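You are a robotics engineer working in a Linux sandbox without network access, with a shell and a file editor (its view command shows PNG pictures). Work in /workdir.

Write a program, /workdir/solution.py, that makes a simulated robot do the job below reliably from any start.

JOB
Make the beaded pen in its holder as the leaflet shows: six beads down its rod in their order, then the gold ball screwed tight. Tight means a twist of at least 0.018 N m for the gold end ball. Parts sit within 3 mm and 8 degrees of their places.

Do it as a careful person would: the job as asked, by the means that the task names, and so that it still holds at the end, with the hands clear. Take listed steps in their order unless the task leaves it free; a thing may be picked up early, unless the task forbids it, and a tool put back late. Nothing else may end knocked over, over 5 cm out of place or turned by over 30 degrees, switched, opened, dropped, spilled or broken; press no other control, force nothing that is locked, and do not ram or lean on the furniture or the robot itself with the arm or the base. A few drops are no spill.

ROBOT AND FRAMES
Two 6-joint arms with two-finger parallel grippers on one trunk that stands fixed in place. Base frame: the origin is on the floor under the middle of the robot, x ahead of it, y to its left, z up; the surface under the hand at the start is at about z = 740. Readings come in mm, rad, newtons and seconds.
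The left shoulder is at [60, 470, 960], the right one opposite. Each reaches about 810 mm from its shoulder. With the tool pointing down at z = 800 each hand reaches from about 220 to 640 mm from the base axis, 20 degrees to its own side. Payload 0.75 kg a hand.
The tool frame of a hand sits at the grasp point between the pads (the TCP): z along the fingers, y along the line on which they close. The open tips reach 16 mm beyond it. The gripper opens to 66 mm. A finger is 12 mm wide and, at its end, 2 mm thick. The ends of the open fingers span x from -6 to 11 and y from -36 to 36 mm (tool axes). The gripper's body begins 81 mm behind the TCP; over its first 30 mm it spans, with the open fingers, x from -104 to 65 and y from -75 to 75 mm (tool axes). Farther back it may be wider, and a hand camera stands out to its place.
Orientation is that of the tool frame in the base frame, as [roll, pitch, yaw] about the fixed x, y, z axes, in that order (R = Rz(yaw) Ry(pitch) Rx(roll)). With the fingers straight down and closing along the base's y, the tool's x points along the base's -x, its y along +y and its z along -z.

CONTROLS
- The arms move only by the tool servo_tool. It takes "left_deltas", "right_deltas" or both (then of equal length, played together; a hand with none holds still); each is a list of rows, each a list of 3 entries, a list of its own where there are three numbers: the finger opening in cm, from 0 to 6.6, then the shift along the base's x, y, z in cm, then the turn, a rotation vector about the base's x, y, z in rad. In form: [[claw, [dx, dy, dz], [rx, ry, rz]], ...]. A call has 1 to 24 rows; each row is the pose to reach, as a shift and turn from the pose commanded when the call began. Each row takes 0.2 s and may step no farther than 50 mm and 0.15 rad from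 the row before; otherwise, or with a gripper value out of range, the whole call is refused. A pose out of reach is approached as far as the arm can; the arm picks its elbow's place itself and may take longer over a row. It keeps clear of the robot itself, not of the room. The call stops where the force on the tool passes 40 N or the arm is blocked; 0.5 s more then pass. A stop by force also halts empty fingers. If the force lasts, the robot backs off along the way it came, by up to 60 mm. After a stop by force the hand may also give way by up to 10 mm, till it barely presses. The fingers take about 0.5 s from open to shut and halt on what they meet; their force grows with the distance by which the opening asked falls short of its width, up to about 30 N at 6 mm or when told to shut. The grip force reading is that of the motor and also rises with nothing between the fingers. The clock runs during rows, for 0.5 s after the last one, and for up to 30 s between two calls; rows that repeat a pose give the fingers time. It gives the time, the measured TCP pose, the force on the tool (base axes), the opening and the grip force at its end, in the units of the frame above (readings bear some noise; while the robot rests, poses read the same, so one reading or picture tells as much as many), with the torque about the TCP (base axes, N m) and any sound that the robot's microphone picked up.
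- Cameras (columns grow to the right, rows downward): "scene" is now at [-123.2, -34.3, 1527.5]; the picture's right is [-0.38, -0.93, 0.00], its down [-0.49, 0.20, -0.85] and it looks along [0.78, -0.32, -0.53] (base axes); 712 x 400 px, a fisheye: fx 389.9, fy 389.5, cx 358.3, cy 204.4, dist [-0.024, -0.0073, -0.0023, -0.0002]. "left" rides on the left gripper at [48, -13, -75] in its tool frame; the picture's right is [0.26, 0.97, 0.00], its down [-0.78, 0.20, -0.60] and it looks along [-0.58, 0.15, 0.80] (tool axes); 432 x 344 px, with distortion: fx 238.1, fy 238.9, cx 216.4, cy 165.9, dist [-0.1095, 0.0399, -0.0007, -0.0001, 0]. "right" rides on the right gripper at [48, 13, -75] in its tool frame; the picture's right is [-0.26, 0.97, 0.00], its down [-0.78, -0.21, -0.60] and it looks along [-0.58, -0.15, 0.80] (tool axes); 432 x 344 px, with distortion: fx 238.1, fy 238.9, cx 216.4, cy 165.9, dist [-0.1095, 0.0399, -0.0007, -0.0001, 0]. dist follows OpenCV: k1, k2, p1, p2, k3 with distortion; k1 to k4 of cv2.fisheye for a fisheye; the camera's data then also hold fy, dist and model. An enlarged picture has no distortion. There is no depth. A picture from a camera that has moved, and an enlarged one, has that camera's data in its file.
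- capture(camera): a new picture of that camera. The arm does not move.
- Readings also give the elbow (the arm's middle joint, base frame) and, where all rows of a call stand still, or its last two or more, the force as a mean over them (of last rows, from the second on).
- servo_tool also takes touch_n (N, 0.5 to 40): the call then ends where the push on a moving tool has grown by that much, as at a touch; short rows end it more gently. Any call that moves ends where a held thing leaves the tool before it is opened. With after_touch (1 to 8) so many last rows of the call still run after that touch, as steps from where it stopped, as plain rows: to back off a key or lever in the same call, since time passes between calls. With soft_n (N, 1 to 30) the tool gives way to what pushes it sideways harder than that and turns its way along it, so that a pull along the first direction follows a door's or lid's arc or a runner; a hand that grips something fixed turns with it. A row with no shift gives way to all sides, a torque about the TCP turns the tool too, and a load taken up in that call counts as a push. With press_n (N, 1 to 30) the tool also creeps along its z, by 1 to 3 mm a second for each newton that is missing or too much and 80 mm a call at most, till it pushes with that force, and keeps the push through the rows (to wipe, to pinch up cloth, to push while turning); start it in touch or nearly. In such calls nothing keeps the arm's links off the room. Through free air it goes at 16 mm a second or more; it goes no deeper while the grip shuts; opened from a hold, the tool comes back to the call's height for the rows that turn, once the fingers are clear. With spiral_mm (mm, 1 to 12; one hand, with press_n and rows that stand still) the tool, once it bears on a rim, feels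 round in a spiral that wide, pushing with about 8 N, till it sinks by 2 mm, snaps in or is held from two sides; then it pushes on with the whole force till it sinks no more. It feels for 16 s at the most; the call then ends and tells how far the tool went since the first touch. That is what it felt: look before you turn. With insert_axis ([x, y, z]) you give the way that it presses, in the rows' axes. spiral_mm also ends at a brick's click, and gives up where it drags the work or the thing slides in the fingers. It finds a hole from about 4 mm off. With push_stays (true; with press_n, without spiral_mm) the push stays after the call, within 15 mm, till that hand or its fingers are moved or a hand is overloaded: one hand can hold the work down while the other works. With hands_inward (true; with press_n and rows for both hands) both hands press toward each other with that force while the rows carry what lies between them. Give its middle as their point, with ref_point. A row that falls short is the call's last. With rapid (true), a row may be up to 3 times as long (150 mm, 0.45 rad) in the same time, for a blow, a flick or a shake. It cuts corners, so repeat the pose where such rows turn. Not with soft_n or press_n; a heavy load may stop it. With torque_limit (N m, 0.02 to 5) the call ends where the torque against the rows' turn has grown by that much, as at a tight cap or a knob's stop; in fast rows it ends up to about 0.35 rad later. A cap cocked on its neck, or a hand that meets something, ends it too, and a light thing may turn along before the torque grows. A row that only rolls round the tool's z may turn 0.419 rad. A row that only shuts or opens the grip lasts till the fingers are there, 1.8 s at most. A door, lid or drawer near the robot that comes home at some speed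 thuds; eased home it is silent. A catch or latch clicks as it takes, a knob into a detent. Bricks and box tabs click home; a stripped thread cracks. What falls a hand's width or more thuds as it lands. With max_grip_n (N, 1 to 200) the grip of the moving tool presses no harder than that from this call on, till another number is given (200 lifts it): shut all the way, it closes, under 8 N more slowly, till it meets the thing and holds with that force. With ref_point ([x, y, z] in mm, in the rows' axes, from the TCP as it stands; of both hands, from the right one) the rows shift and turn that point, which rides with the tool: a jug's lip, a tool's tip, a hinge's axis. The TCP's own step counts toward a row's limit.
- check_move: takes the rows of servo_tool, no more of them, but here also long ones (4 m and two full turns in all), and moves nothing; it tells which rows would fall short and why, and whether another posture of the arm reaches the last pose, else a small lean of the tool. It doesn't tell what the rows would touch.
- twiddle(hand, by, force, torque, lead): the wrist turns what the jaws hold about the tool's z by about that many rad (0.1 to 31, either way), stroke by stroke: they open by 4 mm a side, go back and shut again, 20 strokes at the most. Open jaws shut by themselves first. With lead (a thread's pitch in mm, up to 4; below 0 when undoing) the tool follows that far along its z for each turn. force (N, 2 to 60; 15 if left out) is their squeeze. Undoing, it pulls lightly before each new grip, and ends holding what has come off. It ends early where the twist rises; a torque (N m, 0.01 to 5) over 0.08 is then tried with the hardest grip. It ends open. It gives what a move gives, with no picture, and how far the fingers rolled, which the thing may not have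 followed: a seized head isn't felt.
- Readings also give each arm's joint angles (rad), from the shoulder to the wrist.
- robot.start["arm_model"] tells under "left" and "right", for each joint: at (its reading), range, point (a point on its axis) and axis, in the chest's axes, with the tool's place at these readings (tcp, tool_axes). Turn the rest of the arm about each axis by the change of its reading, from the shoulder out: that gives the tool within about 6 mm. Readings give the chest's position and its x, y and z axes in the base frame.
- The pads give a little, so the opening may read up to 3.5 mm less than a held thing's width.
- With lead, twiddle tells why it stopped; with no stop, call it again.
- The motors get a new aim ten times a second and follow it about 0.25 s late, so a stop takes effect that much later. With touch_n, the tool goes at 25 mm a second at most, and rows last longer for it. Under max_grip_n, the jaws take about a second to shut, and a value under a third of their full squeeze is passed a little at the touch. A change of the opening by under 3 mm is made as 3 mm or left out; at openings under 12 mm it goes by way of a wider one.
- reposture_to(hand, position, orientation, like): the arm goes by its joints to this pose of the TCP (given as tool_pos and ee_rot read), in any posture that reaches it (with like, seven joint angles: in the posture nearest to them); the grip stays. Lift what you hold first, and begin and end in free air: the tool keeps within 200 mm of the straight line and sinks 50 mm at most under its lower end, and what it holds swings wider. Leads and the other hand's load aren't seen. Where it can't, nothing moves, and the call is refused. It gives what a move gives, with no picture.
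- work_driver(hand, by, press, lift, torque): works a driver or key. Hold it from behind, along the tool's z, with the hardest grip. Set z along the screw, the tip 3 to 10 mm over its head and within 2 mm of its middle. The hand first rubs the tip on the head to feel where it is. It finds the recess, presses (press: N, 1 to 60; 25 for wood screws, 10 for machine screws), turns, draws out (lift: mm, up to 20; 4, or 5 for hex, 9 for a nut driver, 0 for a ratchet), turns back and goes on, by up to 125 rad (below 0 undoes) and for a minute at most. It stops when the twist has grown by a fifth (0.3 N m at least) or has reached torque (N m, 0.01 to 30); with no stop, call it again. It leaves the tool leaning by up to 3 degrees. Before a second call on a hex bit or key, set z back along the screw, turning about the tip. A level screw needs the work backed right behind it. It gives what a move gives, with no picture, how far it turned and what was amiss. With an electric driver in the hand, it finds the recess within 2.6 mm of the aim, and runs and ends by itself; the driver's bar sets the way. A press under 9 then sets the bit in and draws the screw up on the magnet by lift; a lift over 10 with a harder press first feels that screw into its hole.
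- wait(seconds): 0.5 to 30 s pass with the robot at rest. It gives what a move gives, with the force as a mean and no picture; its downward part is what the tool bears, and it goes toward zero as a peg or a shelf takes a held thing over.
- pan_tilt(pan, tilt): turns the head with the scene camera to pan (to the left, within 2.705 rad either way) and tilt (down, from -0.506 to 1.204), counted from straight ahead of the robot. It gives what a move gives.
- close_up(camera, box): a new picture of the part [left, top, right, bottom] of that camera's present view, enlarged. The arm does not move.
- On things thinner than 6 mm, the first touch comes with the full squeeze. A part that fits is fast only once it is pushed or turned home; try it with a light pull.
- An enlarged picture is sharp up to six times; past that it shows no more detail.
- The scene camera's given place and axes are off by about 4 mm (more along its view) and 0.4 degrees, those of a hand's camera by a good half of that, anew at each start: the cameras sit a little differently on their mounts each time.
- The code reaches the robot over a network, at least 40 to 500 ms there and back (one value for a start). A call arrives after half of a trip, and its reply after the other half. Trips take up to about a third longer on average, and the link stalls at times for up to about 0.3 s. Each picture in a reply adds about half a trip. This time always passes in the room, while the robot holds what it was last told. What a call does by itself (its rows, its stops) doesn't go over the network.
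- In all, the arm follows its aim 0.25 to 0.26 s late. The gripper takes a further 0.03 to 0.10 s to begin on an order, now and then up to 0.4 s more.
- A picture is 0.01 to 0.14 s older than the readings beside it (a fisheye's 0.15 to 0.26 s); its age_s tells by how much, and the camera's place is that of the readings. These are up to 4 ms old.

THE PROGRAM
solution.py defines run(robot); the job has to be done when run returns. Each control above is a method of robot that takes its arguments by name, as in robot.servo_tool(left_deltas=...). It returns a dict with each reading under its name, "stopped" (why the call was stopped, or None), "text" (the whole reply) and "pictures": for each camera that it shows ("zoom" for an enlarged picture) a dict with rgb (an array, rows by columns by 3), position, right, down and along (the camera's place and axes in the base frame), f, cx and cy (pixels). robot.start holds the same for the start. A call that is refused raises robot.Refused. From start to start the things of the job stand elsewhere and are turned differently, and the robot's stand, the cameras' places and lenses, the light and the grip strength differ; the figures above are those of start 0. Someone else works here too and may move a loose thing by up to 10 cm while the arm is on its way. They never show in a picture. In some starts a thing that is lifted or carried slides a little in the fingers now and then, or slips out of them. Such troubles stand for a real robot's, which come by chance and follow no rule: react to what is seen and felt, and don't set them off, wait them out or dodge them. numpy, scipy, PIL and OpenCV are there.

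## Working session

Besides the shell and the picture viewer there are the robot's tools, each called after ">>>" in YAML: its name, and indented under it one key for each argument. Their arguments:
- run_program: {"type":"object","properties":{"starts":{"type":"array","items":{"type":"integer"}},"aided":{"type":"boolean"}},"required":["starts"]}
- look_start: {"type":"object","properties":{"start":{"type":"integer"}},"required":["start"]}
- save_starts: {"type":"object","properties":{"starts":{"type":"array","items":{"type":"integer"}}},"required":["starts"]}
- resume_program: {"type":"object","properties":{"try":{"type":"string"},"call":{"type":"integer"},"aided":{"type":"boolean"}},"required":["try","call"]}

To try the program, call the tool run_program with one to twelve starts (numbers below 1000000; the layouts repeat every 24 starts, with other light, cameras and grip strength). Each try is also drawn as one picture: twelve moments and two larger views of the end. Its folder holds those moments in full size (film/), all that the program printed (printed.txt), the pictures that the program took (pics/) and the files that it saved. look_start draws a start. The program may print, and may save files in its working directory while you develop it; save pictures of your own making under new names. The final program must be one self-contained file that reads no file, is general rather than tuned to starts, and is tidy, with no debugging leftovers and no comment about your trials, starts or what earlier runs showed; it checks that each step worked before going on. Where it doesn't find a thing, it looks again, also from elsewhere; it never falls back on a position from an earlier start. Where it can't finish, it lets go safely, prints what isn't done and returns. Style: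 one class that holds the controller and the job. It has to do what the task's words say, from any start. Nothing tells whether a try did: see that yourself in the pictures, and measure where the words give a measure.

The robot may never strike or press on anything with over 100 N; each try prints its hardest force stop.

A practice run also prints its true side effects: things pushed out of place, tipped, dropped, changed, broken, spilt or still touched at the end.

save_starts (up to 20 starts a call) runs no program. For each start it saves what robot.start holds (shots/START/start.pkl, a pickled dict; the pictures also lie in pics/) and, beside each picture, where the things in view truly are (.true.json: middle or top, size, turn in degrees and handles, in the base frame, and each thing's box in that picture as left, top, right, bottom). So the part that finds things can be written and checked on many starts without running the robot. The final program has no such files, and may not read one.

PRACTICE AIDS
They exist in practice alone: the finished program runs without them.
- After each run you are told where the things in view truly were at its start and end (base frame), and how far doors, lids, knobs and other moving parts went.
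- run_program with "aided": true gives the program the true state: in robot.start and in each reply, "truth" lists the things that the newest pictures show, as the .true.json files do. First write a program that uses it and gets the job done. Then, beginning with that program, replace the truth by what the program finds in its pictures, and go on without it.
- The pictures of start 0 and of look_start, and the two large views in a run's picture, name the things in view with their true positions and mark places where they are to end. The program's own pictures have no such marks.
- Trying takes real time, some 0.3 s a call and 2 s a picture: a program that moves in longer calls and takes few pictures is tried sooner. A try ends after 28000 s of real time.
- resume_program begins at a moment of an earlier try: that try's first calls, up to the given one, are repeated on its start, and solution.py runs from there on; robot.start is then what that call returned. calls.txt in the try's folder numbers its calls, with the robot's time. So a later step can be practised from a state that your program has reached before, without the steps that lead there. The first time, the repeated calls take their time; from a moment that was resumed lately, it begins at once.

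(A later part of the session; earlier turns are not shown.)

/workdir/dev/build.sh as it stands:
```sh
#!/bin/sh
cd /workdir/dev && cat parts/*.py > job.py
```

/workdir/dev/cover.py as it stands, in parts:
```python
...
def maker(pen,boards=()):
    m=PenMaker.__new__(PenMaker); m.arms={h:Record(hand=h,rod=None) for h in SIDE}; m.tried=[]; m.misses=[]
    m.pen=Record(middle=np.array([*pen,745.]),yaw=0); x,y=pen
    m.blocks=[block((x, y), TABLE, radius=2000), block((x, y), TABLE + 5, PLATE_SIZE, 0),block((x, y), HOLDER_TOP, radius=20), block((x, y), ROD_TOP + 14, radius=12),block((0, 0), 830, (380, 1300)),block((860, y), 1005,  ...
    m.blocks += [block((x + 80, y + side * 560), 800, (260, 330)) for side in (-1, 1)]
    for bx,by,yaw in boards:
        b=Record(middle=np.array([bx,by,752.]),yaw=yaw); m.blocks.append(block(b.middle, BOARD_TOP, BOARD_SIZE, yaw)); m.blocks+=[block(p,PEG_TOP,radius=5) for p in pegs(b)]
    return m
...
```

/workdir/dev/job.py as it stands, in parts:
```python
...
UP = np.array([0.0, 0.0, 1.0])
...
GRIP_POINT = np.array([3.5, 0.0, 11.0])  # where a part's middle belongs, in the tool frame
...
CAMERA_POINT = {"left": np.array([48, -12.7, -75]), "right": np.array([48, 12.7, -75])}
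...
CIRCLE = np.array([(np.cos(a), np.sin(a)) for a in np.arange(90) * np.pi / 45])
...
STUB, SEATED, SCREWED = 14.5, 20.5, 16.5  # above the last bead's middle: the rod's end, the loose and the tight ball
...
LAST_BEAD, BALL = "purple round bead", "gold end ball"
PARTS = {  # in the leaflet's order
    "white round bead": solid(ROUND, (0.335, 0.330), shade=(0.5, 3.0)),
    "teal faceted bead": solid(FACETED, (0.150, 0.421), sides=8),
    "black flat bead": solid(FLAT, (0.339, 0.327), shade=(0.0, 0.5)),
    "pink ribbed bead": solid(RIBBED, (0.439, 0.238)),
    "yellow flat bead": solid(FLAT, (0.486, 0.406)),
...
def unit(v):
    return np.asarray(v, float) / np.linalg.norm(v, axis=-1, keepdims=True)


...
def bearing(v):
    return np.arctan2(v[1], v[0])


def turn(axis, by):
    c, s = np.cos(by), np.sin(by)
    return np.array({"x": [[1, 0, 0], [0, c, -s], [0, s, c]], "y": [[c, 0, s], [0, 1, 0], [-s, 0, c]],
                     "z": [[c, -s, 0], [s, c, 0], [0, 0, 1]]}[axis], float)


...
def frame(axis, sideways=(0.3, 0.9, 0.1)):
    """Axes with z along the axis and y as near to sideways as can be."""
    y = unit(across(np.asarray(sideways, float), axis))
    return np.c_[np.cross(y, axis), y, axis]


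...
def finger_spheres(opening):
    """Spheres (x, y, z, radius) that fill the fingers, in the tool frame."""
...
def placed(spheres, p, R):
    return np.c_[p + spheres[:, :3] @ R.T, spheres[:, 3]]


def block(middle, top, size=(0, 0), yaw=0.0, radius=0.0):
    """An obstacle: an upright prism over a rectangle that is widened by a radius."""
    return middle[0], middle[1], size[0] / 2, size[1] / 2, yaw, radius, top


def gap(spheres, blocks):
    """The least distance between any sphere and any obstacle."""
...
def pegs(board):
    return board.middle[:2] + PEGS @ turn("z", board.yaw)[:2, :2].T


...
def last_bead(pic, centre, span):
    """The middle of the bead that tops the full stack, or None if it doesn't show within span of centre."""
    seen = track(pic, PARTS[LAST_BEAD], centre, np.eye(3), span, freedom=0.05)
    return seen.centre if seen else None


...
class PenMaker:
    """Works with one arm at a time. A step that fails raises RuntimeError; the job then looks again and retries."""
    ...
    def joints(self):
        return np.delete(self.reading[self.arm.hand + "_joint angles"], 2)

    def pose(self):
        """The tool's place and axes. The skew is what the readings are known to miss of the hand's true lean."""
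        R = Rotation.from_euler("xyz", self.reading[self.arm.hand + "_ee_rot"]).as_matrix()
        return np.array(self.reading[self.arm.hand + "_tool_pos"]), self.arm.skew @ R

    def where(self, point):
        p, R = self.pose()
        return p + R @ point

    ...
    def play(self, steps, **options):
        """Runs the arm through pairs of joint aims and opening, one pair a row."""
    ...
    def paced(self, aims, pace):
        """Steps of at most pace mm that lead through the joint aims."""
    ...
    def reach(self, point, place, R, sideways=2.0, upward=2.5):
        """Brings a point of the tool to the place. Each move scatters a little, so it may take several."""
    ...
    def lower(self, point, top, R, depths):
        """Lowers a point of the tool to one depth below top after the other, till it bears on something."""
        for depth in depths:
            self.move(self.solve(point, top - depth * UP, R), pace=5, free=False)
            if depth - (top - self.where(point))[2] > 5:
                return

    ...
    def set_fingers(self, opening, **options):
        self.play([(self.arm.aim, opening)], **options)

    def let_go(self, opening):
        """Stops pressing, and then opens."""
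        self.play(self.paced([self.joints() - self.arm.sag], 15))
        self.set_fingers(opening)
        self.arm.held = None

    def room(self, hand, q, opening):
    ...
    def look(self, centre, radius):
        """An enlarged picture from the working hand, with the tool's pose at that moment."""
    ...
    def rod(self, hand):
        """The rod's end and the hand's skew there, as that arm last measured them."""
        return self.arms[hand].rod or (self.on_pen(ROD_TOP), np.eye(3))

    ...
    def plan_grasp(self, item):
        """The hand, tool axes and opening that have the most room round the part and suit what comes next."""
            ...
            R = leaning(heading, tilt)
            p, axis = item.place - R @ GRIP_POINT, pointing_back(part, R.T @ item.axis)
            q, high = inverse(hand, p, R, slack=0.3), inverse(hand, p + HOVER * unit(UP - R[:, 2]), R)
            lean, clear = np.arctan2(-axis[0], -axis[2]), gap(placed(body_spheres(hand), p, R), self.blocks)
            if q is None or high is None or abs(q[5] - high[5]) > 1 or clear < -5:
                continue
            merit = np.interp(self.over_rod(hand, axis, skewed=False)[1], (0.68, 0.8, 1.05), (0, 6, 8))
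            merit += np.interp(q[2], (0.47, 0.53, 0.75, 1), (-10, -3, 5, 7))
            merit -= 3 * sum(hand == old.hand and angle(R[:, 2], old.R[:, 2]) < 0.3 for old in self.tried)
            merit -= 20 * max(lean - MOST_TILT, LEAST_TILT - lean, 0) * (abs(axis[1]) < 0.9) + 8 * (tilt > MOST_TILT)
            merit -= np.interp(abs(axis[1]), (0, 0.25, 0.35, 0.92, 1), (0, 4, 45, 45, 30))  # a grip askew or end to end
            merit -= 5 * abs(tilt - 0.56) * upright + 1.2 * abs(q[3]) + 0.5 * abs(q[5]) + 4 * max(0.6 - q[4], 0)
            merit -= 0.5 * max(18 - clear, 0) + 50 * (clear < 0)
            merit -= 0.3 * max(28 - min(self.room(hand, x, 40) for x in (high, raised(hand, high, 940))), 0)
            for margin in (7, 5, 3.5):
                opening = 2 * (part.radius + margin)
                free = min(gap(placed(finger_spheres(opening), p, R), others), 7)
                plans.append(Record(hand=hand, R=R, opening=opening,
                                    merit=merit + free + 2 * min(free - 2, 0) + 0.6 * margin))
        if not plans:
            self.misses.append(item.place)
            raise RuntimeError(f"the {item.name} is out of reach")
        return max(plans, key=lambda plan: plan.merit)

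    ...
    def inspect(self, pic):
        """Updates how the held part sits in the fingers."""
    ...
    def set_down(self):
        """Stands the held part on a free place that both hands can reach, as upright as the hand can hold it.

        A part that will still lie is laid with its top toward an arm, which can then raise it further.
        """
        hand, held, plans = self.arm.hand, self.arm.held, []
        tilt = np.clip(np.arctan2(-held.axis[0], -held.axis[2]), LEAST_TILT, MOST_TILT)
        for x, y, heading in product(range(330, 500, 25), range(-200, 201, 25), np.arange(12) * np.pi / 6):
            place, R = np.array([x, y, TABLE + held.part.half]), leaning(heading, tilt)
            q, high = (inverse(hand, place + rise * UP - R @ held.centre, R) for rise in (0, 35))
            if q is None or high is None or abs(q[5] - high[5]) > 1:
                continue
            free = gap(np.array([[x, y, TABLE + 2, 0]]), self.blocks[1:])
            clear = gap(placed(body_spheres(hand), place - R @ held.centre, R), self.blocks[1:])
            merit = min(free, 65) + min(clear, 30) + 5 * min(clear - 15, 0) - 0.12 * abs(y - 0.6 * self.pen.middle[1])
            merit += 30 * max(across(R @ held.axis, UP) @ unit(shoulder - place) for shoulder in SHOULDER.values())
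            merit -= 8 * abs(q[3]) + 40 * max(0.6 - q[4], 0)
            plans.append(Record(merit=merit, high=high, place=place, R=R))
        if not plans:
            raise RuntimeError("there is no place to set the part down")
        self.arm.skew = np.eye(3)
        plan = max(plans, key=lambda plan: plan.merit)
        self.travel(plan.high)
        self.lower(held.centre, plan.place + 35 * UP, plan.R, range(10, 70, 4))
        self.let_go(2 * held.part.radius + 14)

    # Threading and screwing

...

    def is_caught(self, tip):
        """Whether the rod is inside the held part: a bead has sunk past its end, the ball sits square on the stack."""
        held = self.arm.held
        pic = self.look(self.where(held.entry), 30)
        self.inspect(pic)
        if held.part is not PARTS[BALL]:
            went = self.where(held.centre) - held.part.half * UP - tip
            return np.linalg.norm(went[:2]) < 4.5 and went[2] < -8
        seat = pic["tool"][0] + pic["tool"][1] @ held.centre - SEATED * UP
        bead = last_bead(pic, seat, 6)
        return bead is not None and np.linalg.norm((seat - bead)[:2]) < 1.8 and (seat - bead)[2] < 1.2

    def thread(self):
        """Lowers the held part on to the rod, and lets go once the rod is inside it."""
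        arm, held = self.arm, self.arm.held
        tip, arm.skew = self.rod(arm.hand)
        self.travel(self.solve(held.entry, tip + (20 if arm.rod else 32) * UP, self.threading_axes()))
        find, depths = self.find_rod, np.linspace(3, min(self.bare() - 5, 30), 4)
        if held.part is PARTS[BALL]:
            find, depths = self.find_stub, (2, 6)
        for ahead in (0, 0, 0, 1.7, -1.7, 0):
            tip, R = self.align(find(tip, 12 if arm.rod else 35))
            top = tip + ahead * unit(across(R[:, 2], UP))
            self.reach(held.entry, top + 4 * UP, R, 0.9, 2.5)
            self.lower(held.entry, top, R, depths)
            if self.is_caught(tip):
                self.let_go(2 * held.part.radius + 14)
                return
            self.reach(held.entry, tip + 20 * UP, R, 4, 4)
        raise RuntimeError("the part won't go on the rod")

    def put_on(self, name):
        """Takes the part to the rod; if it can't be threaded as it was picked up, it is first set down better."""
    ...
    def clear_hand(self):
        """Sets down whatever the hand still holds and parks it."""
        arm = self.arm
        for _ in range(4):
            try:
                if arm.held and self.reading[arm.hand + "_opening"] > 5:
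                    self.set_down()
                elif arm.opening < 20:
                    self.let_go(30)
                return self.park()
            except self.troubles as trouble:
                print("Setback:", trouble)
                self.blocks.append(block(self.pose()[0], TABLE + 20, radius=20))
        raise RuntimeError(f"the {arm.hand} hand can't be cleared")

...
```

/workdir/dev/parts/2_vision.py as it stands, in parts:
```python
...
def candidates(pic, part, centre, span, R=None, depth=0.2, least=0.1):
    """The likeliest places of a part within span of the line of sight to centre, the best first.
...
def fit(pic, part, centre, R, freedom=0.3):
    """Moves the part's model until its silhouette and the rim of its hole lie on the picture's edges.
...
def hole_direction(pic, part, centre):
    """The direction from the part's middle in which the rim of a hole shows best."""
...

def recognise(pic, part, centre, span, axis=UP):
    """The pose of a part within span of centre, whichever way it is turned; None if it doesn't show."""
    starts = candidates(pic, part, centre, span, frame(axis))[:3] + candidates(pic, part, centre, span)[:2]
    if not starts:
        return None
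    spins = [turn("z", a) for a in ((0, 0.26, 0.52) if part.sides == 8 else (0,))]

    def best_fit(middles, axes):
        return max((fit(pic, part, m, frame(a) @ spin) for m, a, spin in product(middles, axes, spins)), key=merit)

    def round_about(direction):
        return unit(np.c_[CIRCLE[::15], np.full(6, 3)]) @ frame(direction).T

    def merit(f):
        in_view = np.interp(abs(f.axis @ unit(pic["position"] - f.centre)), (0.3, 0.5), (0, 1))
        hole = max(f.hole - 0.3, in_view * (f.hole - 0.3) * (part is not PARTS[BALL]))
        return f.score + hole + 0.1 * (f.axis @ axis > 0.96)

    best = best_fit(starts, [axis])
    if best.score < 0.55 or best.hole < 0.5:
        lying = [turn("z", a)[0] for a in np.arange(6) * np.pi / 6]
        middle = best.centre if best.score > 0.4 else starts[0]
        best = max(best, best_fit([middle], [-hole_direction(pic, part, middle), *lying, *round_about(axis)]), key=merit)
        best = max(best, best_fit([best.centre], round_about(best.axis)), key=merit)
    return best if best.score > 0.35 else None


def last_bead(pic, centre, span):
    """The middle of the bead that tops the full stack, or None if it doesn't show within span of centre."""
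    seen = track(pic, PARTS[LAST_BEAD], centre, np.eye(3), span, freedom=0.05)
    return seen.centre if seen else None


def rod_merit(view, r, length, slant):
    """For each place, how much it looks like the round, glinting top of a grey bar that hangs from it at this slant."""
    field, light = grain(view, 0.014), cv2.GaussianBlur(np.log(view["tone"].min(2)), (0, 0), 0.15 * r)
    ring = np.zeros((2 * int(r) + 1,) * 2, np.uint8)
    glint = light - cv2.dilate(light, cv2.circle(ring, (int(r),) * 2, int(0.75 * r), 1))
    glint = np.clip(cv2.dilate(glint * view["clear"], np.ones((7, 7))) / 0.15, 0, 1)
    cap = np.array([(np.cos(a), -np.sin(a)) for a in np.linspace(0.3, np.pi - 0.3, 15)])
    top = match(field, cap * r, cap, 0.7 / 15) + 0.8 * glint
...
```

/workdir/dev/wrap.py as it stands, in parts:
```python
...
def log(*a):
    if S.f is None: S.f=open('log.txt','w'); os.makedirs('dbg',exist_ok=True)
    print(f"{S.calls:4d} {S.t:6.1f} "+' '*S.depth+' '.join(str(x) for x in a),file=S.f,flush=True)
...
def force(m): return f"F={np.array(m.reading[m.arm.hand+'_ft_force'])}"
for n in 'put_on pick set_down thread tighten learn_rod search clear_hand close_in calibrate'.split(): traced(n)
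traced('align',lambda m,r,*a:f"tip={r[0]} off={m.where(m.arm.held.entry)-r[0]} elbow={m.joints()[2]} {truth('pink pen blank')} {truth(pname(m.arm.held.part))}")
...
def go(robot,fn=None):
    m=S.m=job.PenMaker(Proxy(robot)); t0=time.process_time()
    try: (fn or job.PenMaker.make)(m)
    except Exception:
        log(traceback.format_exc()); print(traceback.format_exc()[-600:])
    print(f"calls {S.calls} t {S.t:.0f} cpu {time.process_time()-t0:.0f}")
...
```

```bash
cd /workdir; python3 - <<'E'
s=open('dev/parts/3_job.py').read()
def rep(a,b):
    global s
    assert s.count(a)==1,a
    s=s.replace(a,b)
rep('''            merit -= 0.5 * max(18 - clear, 0) + 50 * (clear < 0)
''','''            merit -= 0.5 * max(18 - clear, 0) + 50 * (clear < 0)
            view = np.linspace([*item.place, part.size], [*(p + R @ CAMERA_POINT[hand]), 0], 12)[1:]
            merit += 0.8 * min(gap(view, others), 0)  # something hides the part from the camera
''')
rep('merit -= 3 * sum(hand == old.hand','merit -= 4 * sum(hand == old.hand')
rep('''    def is_caught(self, tip):
        """Whether the rod is inside the held part: a bead has sunk past its end, the ball sits square on the stack."""
        held = self.arm.held
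        pic = self.look(self.where(held.entry), 30)
        self.inspect(pic)
        if held.part is not PARTS[BALL]:
            went = self.where(held.centre) - held.part.half * UP - tip
            return np.linalg.norm(went[:2]) < 4.5 and went[2] < -8
        seat = pic["tool"][0] + pic["tool"][1] @ held.centre - SEATED * UP
        bead = last_bead(pic, seat, 6)
        return bead is not None and np.linalg.norm((seat - bead)[:2]) < 1.8 and (seat - bead)[2] < 1.2
''','''    def is_seated(self, pic, sideways, upward):
        """Whether the last bead is right below the held ball, within these bounds."""
        seat = pic["tool"][0] + pic["tool"][1] @ self.arm.held.centre - SEATED * UP
        bead = last_bead(pic, seat, 6)
        return bead is not None and np.linalg.norm((seat - bead)[:2]) < sideways and (seat - bead)[2] < upward

    def is_caught(self, tip):
        """Whether the rod is inside the held part: a bead has sunk past its end, the ball sits square on the stack."""
        held = self.arm.held
        pic = self.look(self.where(held.entry), 30)
        self.inspect(pic)
        if held.part is PARTS[BALL]:
            return self.is_seated(pic, 1.8, 1.2)
        went = self.where(held.centre) - held.part.half * UP - tip
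        return np.linalg.norm(went[:2]) < 4.5 and went[2] < -8

    def withdraw(self):
        """Lifts the held part off the rod. A ball that brings the pen along is on after all, and is put back."""
        held, R = self.arm.held, self.pose()[1]
        top = np.append(self.where(held.entry)[:2], self.rod(self.arm.hand)[0][2] + 20)
        self.reach(held.entry, top, R, 4, 4)
        if held.part is PARTS[BALL] and self.is_seated(self.look(top, 30), 6, 5):
            self.lower(held.entry, top, R, range(10, 40, 4))
            self.let_go()
''')
rep('''            if self.is_caught(tip):
                self.let_go(2 * held.part.radius + 14)
                return
            self.reach(held.entry, tip + 20 * UP, R, 4, 4)
''','''            if self.is_caught(tip):
                self.let_go()
            else:
                self.withdraw()
            if not arm.held:
                return
''')
rep('''    def let_go(self, opening):
        """Stops pressing, and then opens."""
        self.play(self.paced([self.joints() - self.arm.sag], 15))
        self.set_fingers(opening)
        self.arm.held = None
''','''    def let_go(self):
        """Stops pressing, and then opens."""
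        arm = self.arm
        self.play(self.paced([self.joints() - arm.sag], 15))
        self.set_fingers(2 * arm.held.part.radius + 14 if arm.held else 30)
        arm.held = None

    def holds(self):
        return self.arm.held is not None and self.reading[self.arm.hand + "_opening"] > 5
''')
rep('''        self.let_go(2 * held.part.radius + 14)

    # Threading''','''        self.let_go()

    # Threading''')
rep('''                if arm.held and self.reading[arm.hand + "_opening"] > 5:
                    self.set_down()
                elif arm.opening < 20:
                    self.let_go(30)
''','''                if self.holds() and np.linalg.norm(self.where(GRIP_POINT) - self.rod(arm.hand)[0]) < 45:
                    self.withdraw()
                if self.holds():
                    self.set_down()
                elif arm.opening < 20:
                    self.let_go()
''')
open('dev/parts/3_job.py','w').write(s)
E
sh dev/build.sh; awk 'length>120' dev/job.py; grep -n "let_go(" dev/job.py; cat > /tmp/occ.py <<'E'
import sys; sys.path[:0]=['/workdir/dev','/tmp']
from cover import *
import job_prev,json
rng=np.random.default_rng(1)
m=maker((478,60),[(480,250,0.2),(500,-140,0.1)])
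for b in ((500,-140,0.1),(480,250,.2)):
    for p in pegs(Record(middle=np.array([*b[:2],752.]),yaw=b[2]))[[0,1,3]]: m.blocks.append(block(p,778,radius=10))
n=0
while n<24:
    pl=rng.uniform([330,-250],[620,330]); g=gap(np.array([[*pl,742,9.5]]),m.blocks[1:])
    if not 3<g<35: continue
    n+=1; out=[]
    for J in (job_prev,job):
        it=Record(name='white round bead',part=J.PARTS['white round bead'],place=np.array([*pl,748.5]),axis=UP)
        m.__class__=J.PenMaker; p=m.plan_grasp(it); P=it.place-p.R@GRIP_POINT
        others=[b for b in m.blocks if b[-1]>741]
        view=np.linspace([*it.place,it.part.size],[*(P+p.R@CAMERA_POINT[p.hand]),0],12)[1:]
        out.append(f"{p.hand[0]} h={np.degrees(bearing(-p.R[:,0])):5.0f} t={np.degrees(np.arcsin(-p.R[2,0])):3.0f} m={p.merit:5.1f} free={gap(placed(finger_spheres(p.opening),P,p.R),others):4.1f} view={gap(view,others):5.1f}")
    print(pl.round(),f'{g:3.0f}',' | '.join(out))
E
python3 /tmp/occ.py
```

```text
        best = max(best, best_fit([middle], [-hole_direction(pic, part, middle), *lying, *round_about(axis)]), key=merit)
763:    def let_go(self):
1083:        self.let_go()
1175:            self.let_go()
1191:                self.let_go()
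1280:                    self.let_go()
[372. 300.]  35 l h=  172 t= 32 m= 24.5 free=16.3 view= 14.1 | l h=  172 t= 32 m= 24.5 free=16.3 view= 14.1
[420.  -4.]  21 l h=  -38 t= 27 m= 24.8 free=10.6 view= 27.3 | l h=  -38 t= 27 m= 24.8 free=10.6 view= 27.3
[549.  62.]  30 l h=  -90 t= 37 m= 23.6 free=14.8 view= 30.6 | l h=  -90 t= 37 m= 23.6 free=14.8 view= 30.6
[418.  13.]  20 l h=  -38 t= 22 m= 24.9 free=12.3 view= 27.8 | l h=  -38 t= 22 m= 24.9 free=12.3 view= 27.8
[377. 313.]  27 l h=  172 t= 32 m= 24.5 free=18.7 view= 10.0 | l h=  172 t= 32 m= 24.5 free=18.7 view= 10.0
[578. 250.]  34 l h=  -22 t= 22 m= 25.0 free=11.1 view= 21.4 | l h=  -22 t= 22 m= 25.0 free=11.1 view= 21.4
[572. -87.]  16 r h=   15 t= 27 m= 17.1 free= 7.0 view=  5.1 | r h=   15 t= 27 m= 17.1 free= 7.0 view=  5.1
[563. 309.]  32 l h=  -15 t= 22 m= 24.5 free=10.3 view= 18.9 | l h=  -15 t= 22 m= 24.5 free=10.3 view= 18.9
[ 501. -236.]   6 r h=   98 t= 22 m= 13.0 free= 7.5 view= 13.7 | r h=   98 t= 22 m= 13.0 free= 7.5 view= 13.7
[570. 264.]  29 l h=  -22 t= 22 m= 24.8 free= 8.6 view= 13.3 | l h=  -22 t= 22 m= 24.8 free= 8.6 view= 13.3
[ 569. -155.]   6 r h=    7 t= 22 m= 11.9 free= 2.5 view= -3.2 | r h=    7 t= 22 m=  9.3 free= 2.5 view= -3.2
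[ 445. -247.]  15 r h=    7 t= 42 m= 20.5 free= 6.8 view= 20.8 | r h=    7 t= 42 m= 20.5 free= 6.8 view= 20.8
[406.  -6.]  34 l h=  -45 t= 22 m= 25.0 free=23.4 view= 40.3 | l h=  -45 t= 22 m= 25.0 free=23.4 view= 40.3
[520.   0.]   5 r h=   82 t= 37 m= 17.4 free= 2.3 view= 12.4 | r h=   82 t= 37 m= 17.4 free= 2.3 view= 12.4
[565. -52.]  12 r h=   38 t= 37 m= 20.1 free= 4.6 view=  0.3 | r h=   38 t= 37 m= 20.1 free= 4.6 view=  0.3
[405. 193.]  24 l h=  172 t= 32 m= 24.5 free= 7.7 view=  7.7 | l h=  172 t= 32 m= 24.5 free= 7.7 view=  7.7
[439.  -6.]   8 r h=   90 t= 42 m= 23.1 free= 9.0 view= 15.8 | r h=   90 t= 42 m= 23.1 free= 9.0 view= 15.8
[523.  14.]   4 r h=   30 t= 42 m=  7.4 free= 0.0 view=  0.5 | r h=   30 t= 42 m=  7.4 free= 0.0 view=  0.5
[541. -38.]   8 r h=   60 t= 37 m= 19.0 free= 4.5 view= -0.7 | r h=   60 t= 37 m= 18.5 free= 4.5 view= -0.7
[460. -37.]  17 l h=  -22 t= 37 m= 23.5 free= 6.2 view= 21.0 | l h=  -22 t= 37 m= 23.5 free= 6.2 view= 21.0
[412. -68.]  19 l h=  -60 t= 27 m= 25.6 free= 7.8 view= 24.3 | l h=  -60 t= 27 m= 25.6 free= 7.8 view= 24.3
[421.  84.]  17 l h=   45 t= 32 m= 24.4 free= 8.4 view= 23.3 | l h=   45 t= 32 m= 24.4 free= 8.4 view= 23.3
[559. 190.]   5 l h=   -8 t= 22 m= 24.7 free= 7.2 view= -0.9 | l h=   -8 t= 22 m= 24.0 free= 7.2 view= -0.9
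[530.  40.]  11 r h=   75 t= 42 m= 11.0 free= 1.6 view=  9.8 | r h=   75 t= 42 m= 11.0 free= 1.6 view=  9.8
```

```bash
cd /workdir; python3 - <<'E'
s=open('dev/parts/2_vision.py').read()
a='''        best = max(best, best_fit([middle], [-hole_direction(pic, part, middle), *lying, *round_about(axis)]), key=merit)
'''
assert a in s
s=s.replace(a,'''        guesses = [-hole_direction(pic, part, middle), *lying, *round_about(axis)]
        best = max(best, best_fit([middle], guesses), key=merit)
''')
open('dev/parts/2_vision.py','w').write(s)
E
sh dev/build.sh; time python3 dev/rebench.py 029 031 032
```

```text
422
0 029_start0 013_68_recog_whit 35 0.42/0.20 0.64/0.00
1 029_start0 017_77_recog_whit 99 None 0.56/0.00
2 029_start2 075_375_recog_gold 178 0.71/0.00 0.61/0.00
3 029_start3 025_155_recog_teal 99 0.37/0.14 None
4 029_start9 009_59_recog_whit 87 0.72/0.06 0.71/0.39
5 029_start9 020_108_recog_whit 89 0.62/0.00 0.69/0.00
6 031_start40 071_319_recog_purp 15 0.87/0.00 0.85/0.32
7 031_start41 095_442_recog_gold 90 0.65/0.00 0.51/0.00
8 031_start43 079_393_recog_gold 175 0.66/0.00 0.54/0.00
9 031_start43 084_425_recog_gold 80 0.82/0.00 0.60/0.00
10 032_start11 041_188_recog_pink 16 0.69/0.14 0.77/0.87
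11 032_start11 045_197_recog_pink 24 0.68/0.12 0.80/0.84
12 032_start11 048_204_recog_pink 73 0.70/0.03 0.76/0.80
13 032_start11 052_213_recog_pink 22 0.68/0.14 0.78/0.81
14 032_start11 055_216_recog_pink 85 0.39/0.12 0.60/0.00
15 032_start11 058_221_recog_pink 17 0.62/0.19 0.68/0.50
16 032_start26 053_239_recog_yell 11 0.46/0.13 0.36/0.39
17 032_start26 099_441_recog_gold 178 0.81/0.12 0.86/0.00
18 032_start26 107_472_recog_gold 80 0.53/0.00 0.75/0.00
19 032_start26 108_475_recog_gold 168 0.62/0.36 0.71/0.00
20 032_start26 109_478_recog_gold 175 0.53/0.00 0.71/0.00
21 032_start26 112_495_recog_gold 155 0.54/0.00 0.72/0.00
22 032_start26 115_502_recog_gold 178 0.59/0.00 0.75/0.00
23 032_start40 078_404_recog_gold 22 0.63/0.00 0.64/0.00
24 032_start40 082_436_recog_gold 95 0.49/0.00 0.67/0.00
25 032_start40 086_466_recog_gold 85 0.47/0.00 0.77/0.00
26 032_start40 091_497_recog_gold 168 0.69/0.19 0.85/0.00
27 032_start60 014_69_recog_whit 99 None 0.55/0.00
28 032_start60 018_80_recog_whit 14 0.55/0.00 0.50/0.36
29 032_start60 021_82_recog_whit 19 0.51/0.00 0.64/0.00
30 032_start60 027_90_recog_whit 29 0.62/0.00 0.45/0.46
31 032_start60 031_98_recog_whit 14 0.56/0.00 0.46/0.47
32 032_start60 034_102_recog_whit 18 0.61/0.00 0.54/0.00
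33 032_start61 044_221_recog_pink 89 0.63/0.03 0.68/0.00
34 032_start61 048_230_recog_pink 80 0.66/0.07 0.67/0.00
35 032_start61 052_239_recog_pink 81 0.66/0.11 0.65/0.00
36 032_start61 055_241_recog_pink 82 0.69/0.05 0.68/0.00
37 032_start61 058_243_recog_pink 13 0.67/0.10 0.64/0.00
38 032_start61 061_247_recog_pink 19 0.65/0.06 0.57/0.00
39 032_start61 065_255_recog_pink 85 0.68/0.06 0.68/0.00
40 032_start61 068_259_recog_pink 78 0.66/0.13 0.68/0.37
41 032_start61 072_268_recog_pink 85 0.65/0.08 0.73/0.00
42 032_start61 075_276_recog_pink 11 0.68/0.08 0.70/0.15
43 032_start61 079_284_recog_pink 23 0.69/0.06 0.54/0.02
44 032_start61 082_286_recog_pink 76 0.67/0.07 0.73/0.17
45 032_start61 085_293_recog_pink 62 0.75/0.07 0.68/0.34
46 032_start61 089_302_recog_pink 72 0.66/0.09 0.75/0.00
47 032_start61 092_306_recog_pink 81 0.66/0.13 0.69/0.00
48 032_start61 096_314_recog_pink 65 0.62/0.07 0.69/0.00
49 032_start61 099_323_recog_pink 85 0.66/0.09 0.62/0.46
50 032_start67 049_233_recog_yell 99 None 0.41/0.00
real	3m26.386s
user	6m43.623s
sys	0m2.346s
```

View /tmp/m.jpg

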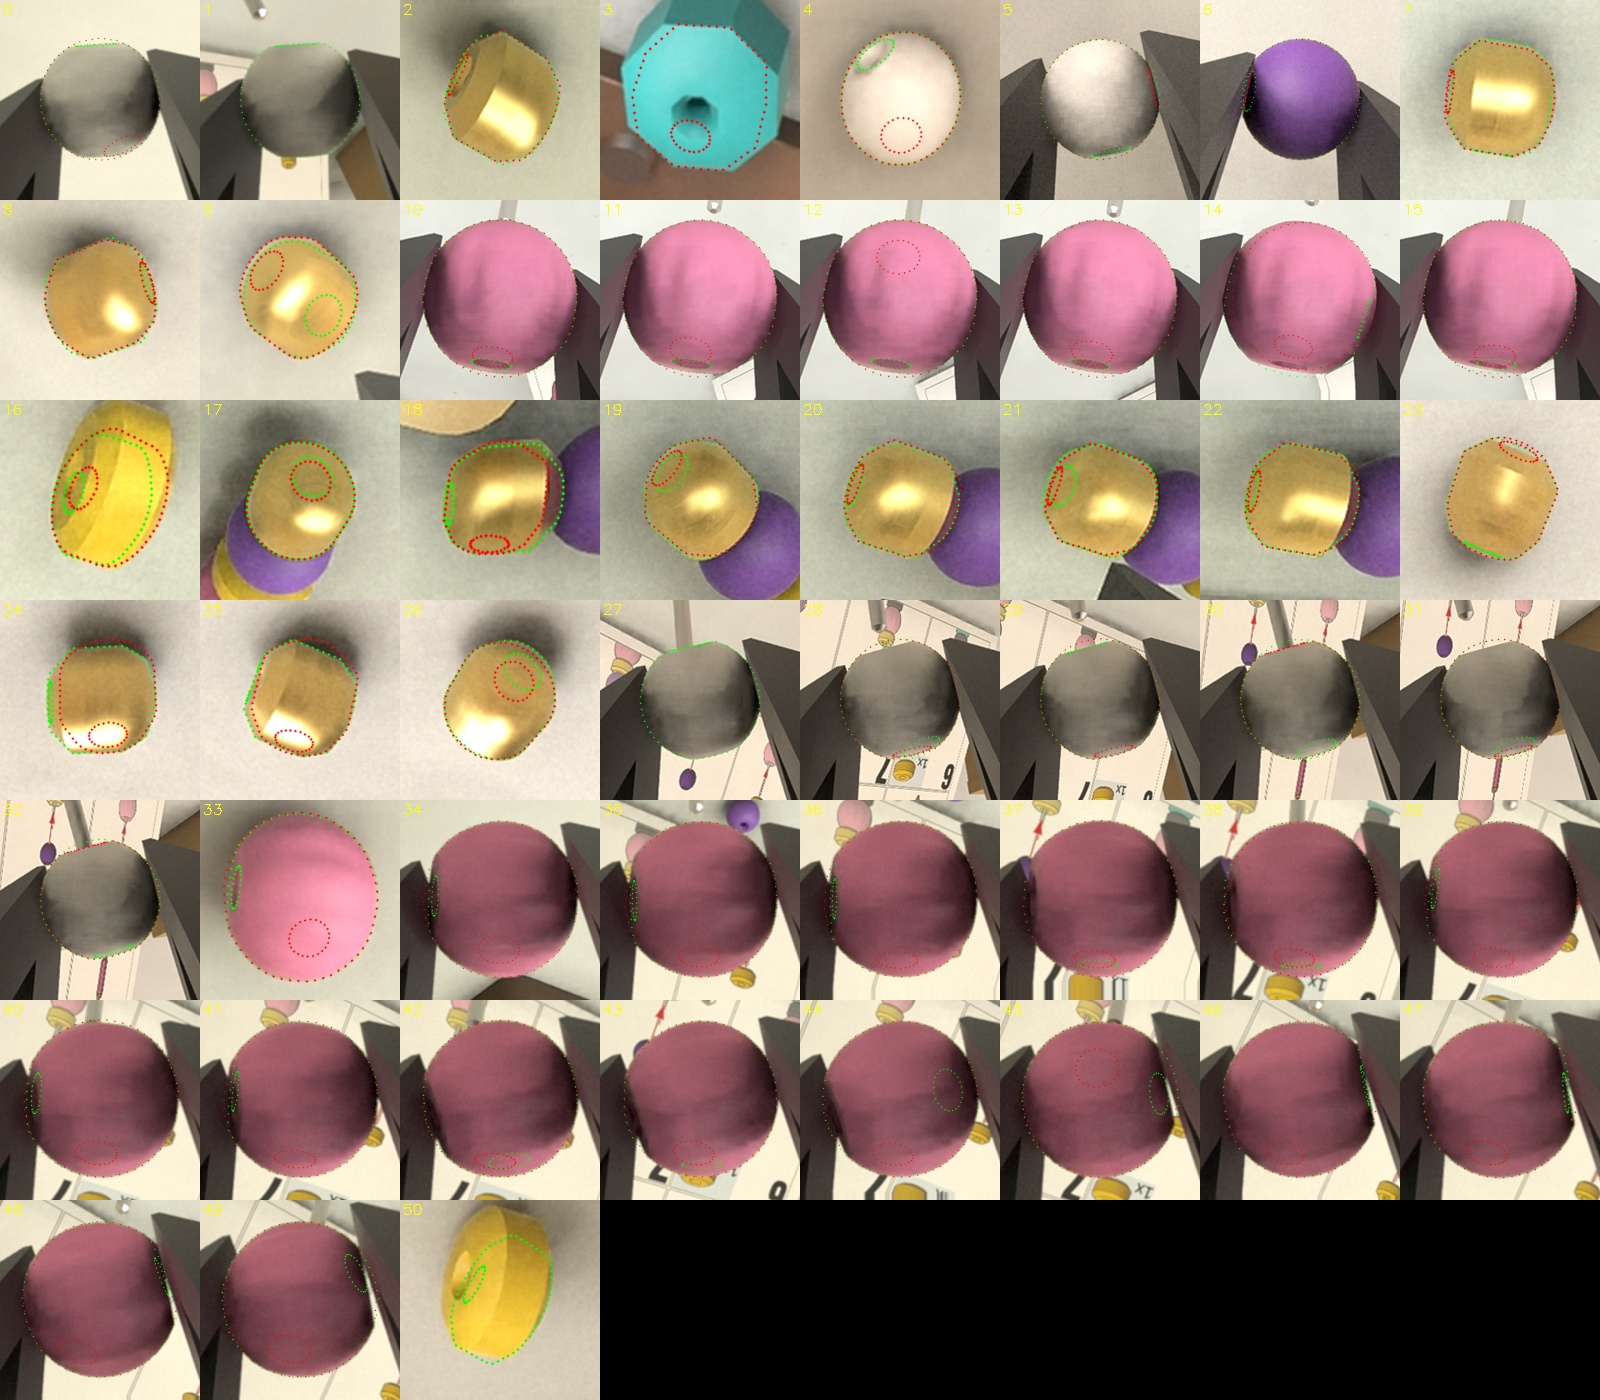

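```bash
cd /workdir; python3 - <<'E'
s=open('dev/parts/2_vision.py').read()
old=s[s.index('        lying = [turn("z", a)[0]'):s.index('def last_bead')]
new='''        middle = best.centre if best.score > 0.4 else starts[0]
        for guess in (-hole_direction(pic, part, middle), *round_about(axis), *np.c_[CIRCLE[::8], np.zeros(12)]):
            best = max(best, best_fit([middle, *candidates(pic, part, middle, 6, frame(guess))[:1]], [guess]), key=merit)
        best = max(best, best_fit([best.centre], round_about(best.axis)), key=merit)
    return best if best.score > 0.35 else None


'''
s=s.replace(old,new)
open('dev/parts/2_vision.py','w').write(s)
E
sh dev/build.sh; time python3 dev/rebench.py 029 031 032
```

```text
422
0 029_start0 013_68_recog_whit 35 0.42/0.20 0.63/0.00
1 029_start0 017_77_recog_whit 99 None 0.55/0.00
2 029_start2 075_375_recog_gold 18 0.71/0.00 0.55/0.51
3 029_start3 025_155_recog_teal 99 0.37/0.14 None
4 029_start9 009_59_recog_whit 84 0.72/0.06 0.73/0.41
5 029_start9 020_108_recog_whit 89 0.62/0.00 0.69/0.00
6 031_start40 071_319_recog_purp 15 0.87/0.00 0.85/0.32
7 031_start42 084_367_recog_purp 88 0.87/0.35 0.87/0.47
8 031_start43 079_393_recog_gold 17 0.66/0.00 0.73/0.00
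9 032_start11 041_188_recog_pink 16 0.69/0.14 0.77/0.87
10 032_start11 045_197_recog_pink 24 0.68/0.12 0.80/0.84
11 032_start11 048_204_recog_pink 73 0.70/0.03 0.76/0.80
12 032_start11 052_213_recog_pink 22 0.68/0.14 0.78/0.81
13 032_start11 055_216_recog_pink 80 0.39/0.12 0.65/0.00
14 032_start11 058_221_recog_pink 17 0.62/0.19 0.68/0.50
15 032_start26 053_239_recog_yell 21 0.46/0.13 0.82/0.00
16 032_start26 099_441_recog_gold 178 0.81/0.12 0.86/0.00
17 032_start26 107_472_recog_gold 81 0.53/0.00 0.75/0.00
18 032_start26 108_475_recog_gold 168 0.62/0.36 0.74/0.00
19 032_start26 109_478_recog_gold 174 0.53/0.00 0.71/0.00
20 032_start26 112_495_recog_gold 155 0.54/0.00 0.74/0.00
21 032_start26 115_502_recog_gold 145 0.59/0.00 0.70/0.12
22 032_start26 119_515_recog_gold 102 0.53/0.00 0.49/0.46
23 032_start40 004_39_recog_whit 99 None 0.49/0.45
24 032_start40 078_404_recog_gold 22 0.63/0.00 0.64/0.00
25 032_start40 082_436_recog_gold 85 0.49/0.00 0.70/0.00
26 032_start40 091_497_recog_gold 169 0.69/0.19 0.84/0.00
27 032_start60 014_69_recog_whit 99 None 0.55/0.00
28 032_start60 018_80_recog_whit 14 0.55/0.00 0.50/0.36
29 032_start60 021_82_recog_whit 19 0.51/0.00 0.64/0.00
30 032_start60 027_90_recog_whit 29 0.62/0.00 0.45/0.46
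31 032_start60 031_98_recog_whit 14 0.56/0.00 0.46/0.47
32 032_start60 034_102_recog_whit 18 0.61/0.00 0.54/0.00
33 032_start61 044_221_recog_pink 90 0.63/0.03 0.68/0.00
34 032_start61 048_230_recog_pink 78 0.66/0.07 0.72/0.00
35 032_start61 052_239_recog_pink 80 0.66/0.11 0.65/0.00
36 032_start61 055_241_recog_pink 89 0.69/0.05 0.67/0.00
37 032_start61 058_243_recog_pink 13 0.67/0.10 0.64/0.00
38 032_start61 061_247_recog_pink 19 0.65/0.06 0.57/0.00
39 032_start61 065_255_recog_pink 85 0.68/0.06 0.68/0.00
40 032_start61 068_259_recog_pink 75 0.66/0.13 0.71/0.00
41 032_start61 072_268_recog_pink 72 0.65/0.08 0.68/0.54
42 032_start61 075_276_recog_pink 11 0.68/0.08 0.70/0.15
43 032_start61 079_284_recog_pink 84 0.69/0.06 0.63/0.11
44 032_start61 082_286_recog_pink 19 0.67/0.07 0.55/0.00
45 032_start61 085_293_recog_pink 62 0.75/0.07 0.70/0.34
46 032_start61 089_302_recog_pink 78 0.66/0.09 0.64/0.36
47 032_start61 092_306_recog_pink 74 0.66/0.13 0.75/0.00
48 032_start61 096_314_recog_pink 67 0.62/0.07 0.75/0.00
49 032_start61 099_323_recog_pink 82 0.66/0.09 0.73/0.39
50 032_start67 049_233_recog_yell 99 None 0.81/0.66
51 032_start67 050_234_recog_yell 22 0.46/0.31 0.79/0.62
real	5m48.373s
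user	11m22.017s
sys	0m2.419s
```

View /tmp/m.jpg

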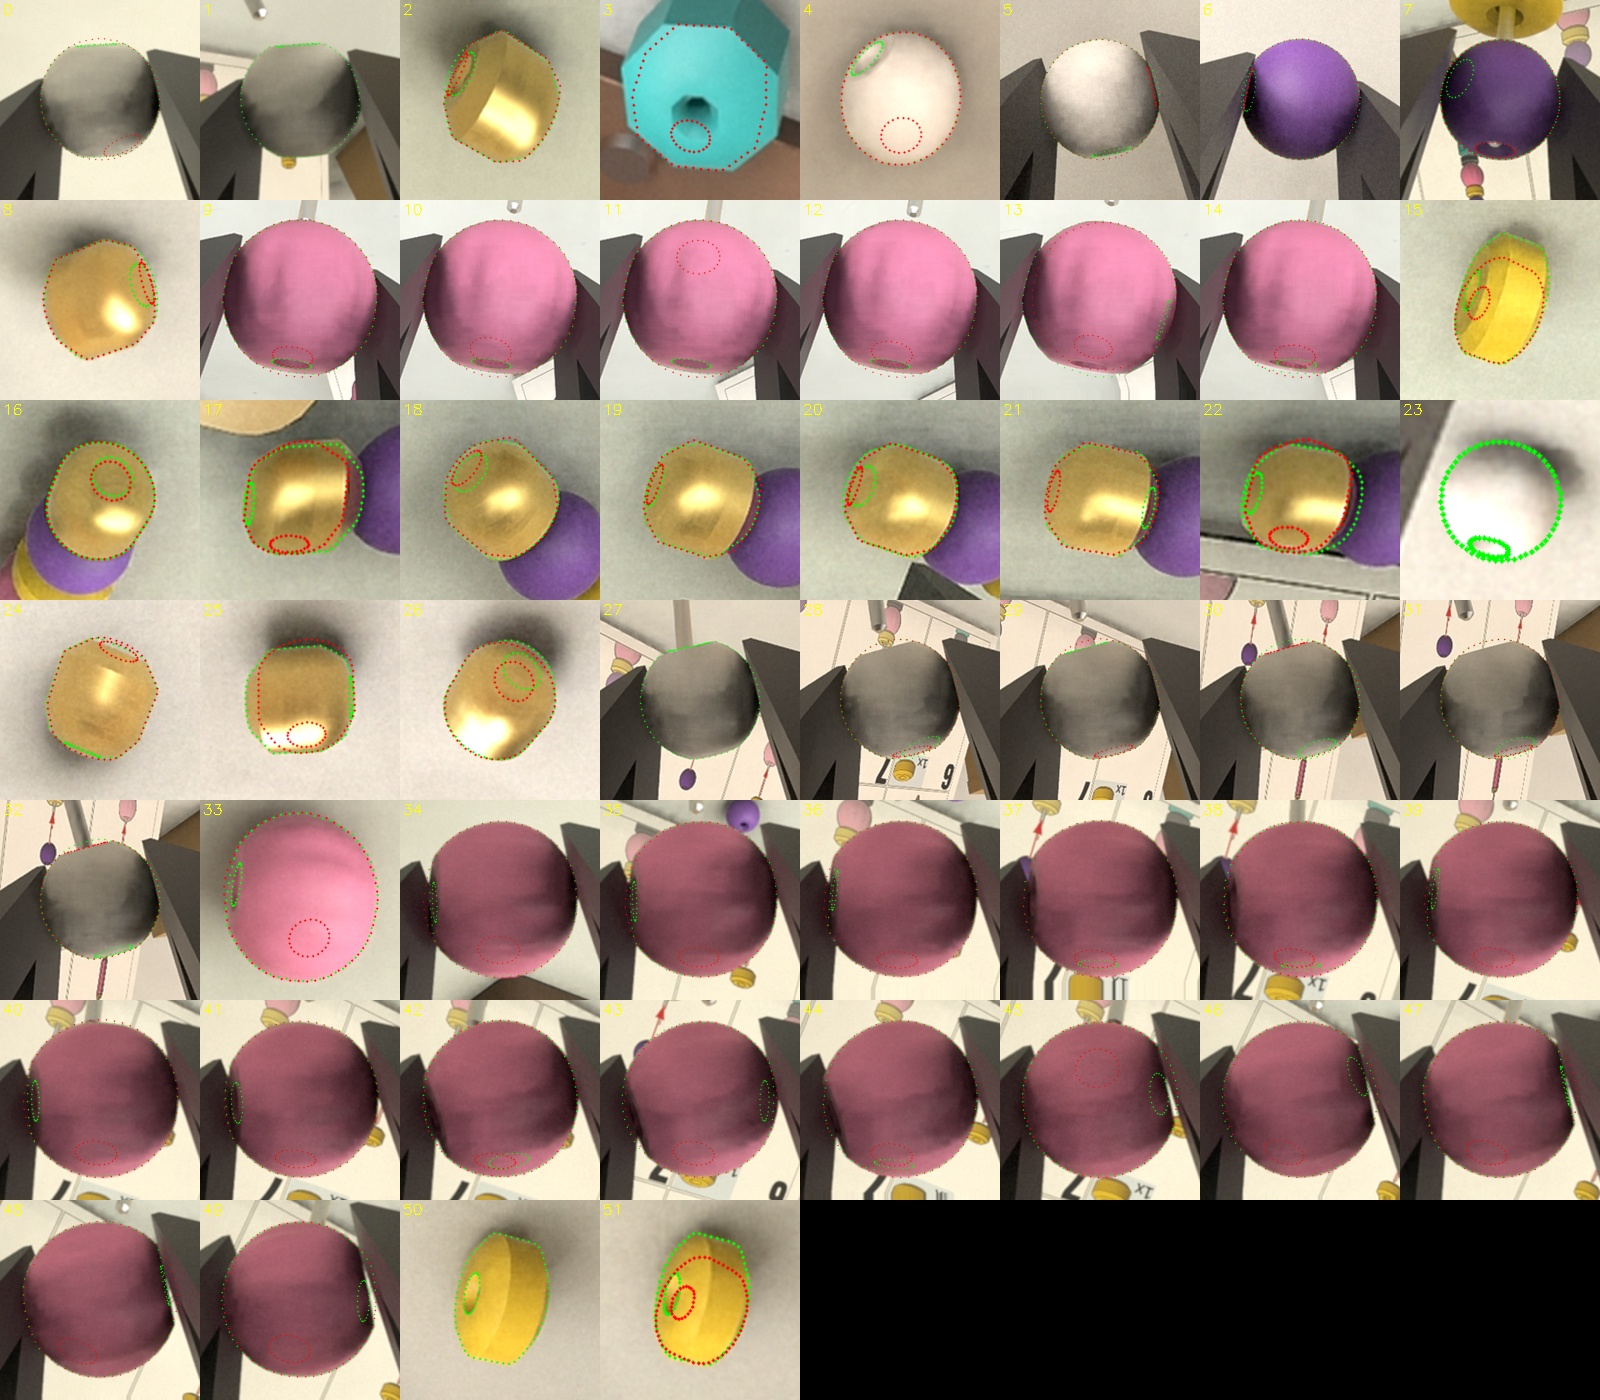

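```bash
cd /workdir; python3 - <<'E'
s=open('dev/parts/2_vision.py').read()
old=s[s.index('def recognise('):s.index('def last_bead')]
new='''def round_about(direction):
    return unit(np.c_[CIRCLE[::15], np.full(6, 3)]) @ frame(direction).T


def recognise(pic, part, centre, span, axis=UP):
    """The pose of a part within span of centre, whichever way it is turned; None if it doesn't show."""
    starts = candidates(pic, part, centre, span, frame(axis))[:3] + candidates(pic, part, centre, span)[:2]
    if not starts:
        return None
    spins = [turn("z", a) for a in ((0, 0.26, 0.52) if part.sides == 8 else (0,))]

    def merit(f):
        """A hole that shows counts for a pose; a bead's hole that should show and doesn't counts against it."""
        due = np.interp(abs(f.axis @ unit(pic["position"] - f.centre)), (0.3, 0.5), (0, part is not PARTS[BALL]))
        return f.score + max(f.hole - 0.3, due * (f.hole - 0.3)) + 0.1 * (f.axis @ axis > 0.96)

    def best_fit(middles, axes, *rivals):
        fits = [fit(pic, part, m, frame(a) @ spin) for m, a, spin in product(middles, axes, spins)]
        return max([*rivals, *fits], key=merit)

    best = best_fit(starts, [axis])
    if best.score < 0.55 or best.hole < 0.5:
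        middle = best.centre if best.score > 0.4 else starts[0]
        for guess in (-hole_direction(pic, part, middle), *round_about(axis), *np.c_[CIRCLE[::8], np.zeros(12)]):
            best = best_fit([middle, *candidates(pic, part, middle, 6, frame(guess))[:1]], [guess], best)
        best = best_fit([best.centre], round_about(best.axis), best)
    return best if best.score > 0.35 else None


'''
s=s.replace(old,new)
open('dev/parts/2_vision.py','w').write(s)
w=open('dev/wrap.py').read()
w=w.replace("'put_on pick set_down thread","'withdraw put_on pick set_down thread")
w+='''def doubt(robot):
    """practice only: the first time the ball is rightly caught, deny it or fail"""
    fn=job.PenMaker.is_caught; st=Record(armed=True); mode=int(abs(robot.start['left_tool_pos'][0])*10)%2
    def ic(self,tip):
        r=fn(self,tip)
        if r and st.armed and self.arm.held.part is PARTS[BALL]:
            st.armed=False; log('DOUBT',mode)
            if mode: raise RuntimeError('drill failure with the ball seated')
            return False
        return r
    job.PenMaker.is_caught=ic
'''
open('dev/wrap.py','w').write(w)
E
sh dev/build.sh; awk 'length>120' dev/job.py; cat solution.py; time python3 dev/rebench.py 030 027
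```

```text
import sys; sys.path.insert(0,'/workdir/dev')
import wrap
def run(robot):
    wrap.drills.seed=11
    wrap.drills(robot,drops=1)
    wrap.go(robot)
213
0 030_start26 057_245_recog_yell 9 0.57/0.00 0.80/0.00
1 030_start26 058_253_recog_yell 99 None 0.81/0.00
2 030_start26 059_254_recog_yell 14 0.59/0.00 0.74/0.00
3 030_start26 064_378_recog_yell 99 None 0.75/0.00
4 030_start26 065_379_recog_yell 11 0.57/0.14 0.74/0.00
real	3m0.425s
user	5m54.047s
sys	0m1.199s
```

```bash
cd /workdir; cat > solution.py <<'E'
import sys; sys.path.insert(0,'/workdir/dev')
import wrap
def run(robot):
    wrap.doubt(robot)
    wrap.go(robot)
E
python3 -c "import solution; print([s%24 for s in (48,49,50,53,84,85,86,87,88,89,90,91)])"; cp dev/job.py /tmp/job_033.py
```

```text
[0, 1, 2, 5, 12, 13, 14, 15, 16, 17, 18, 19]
```

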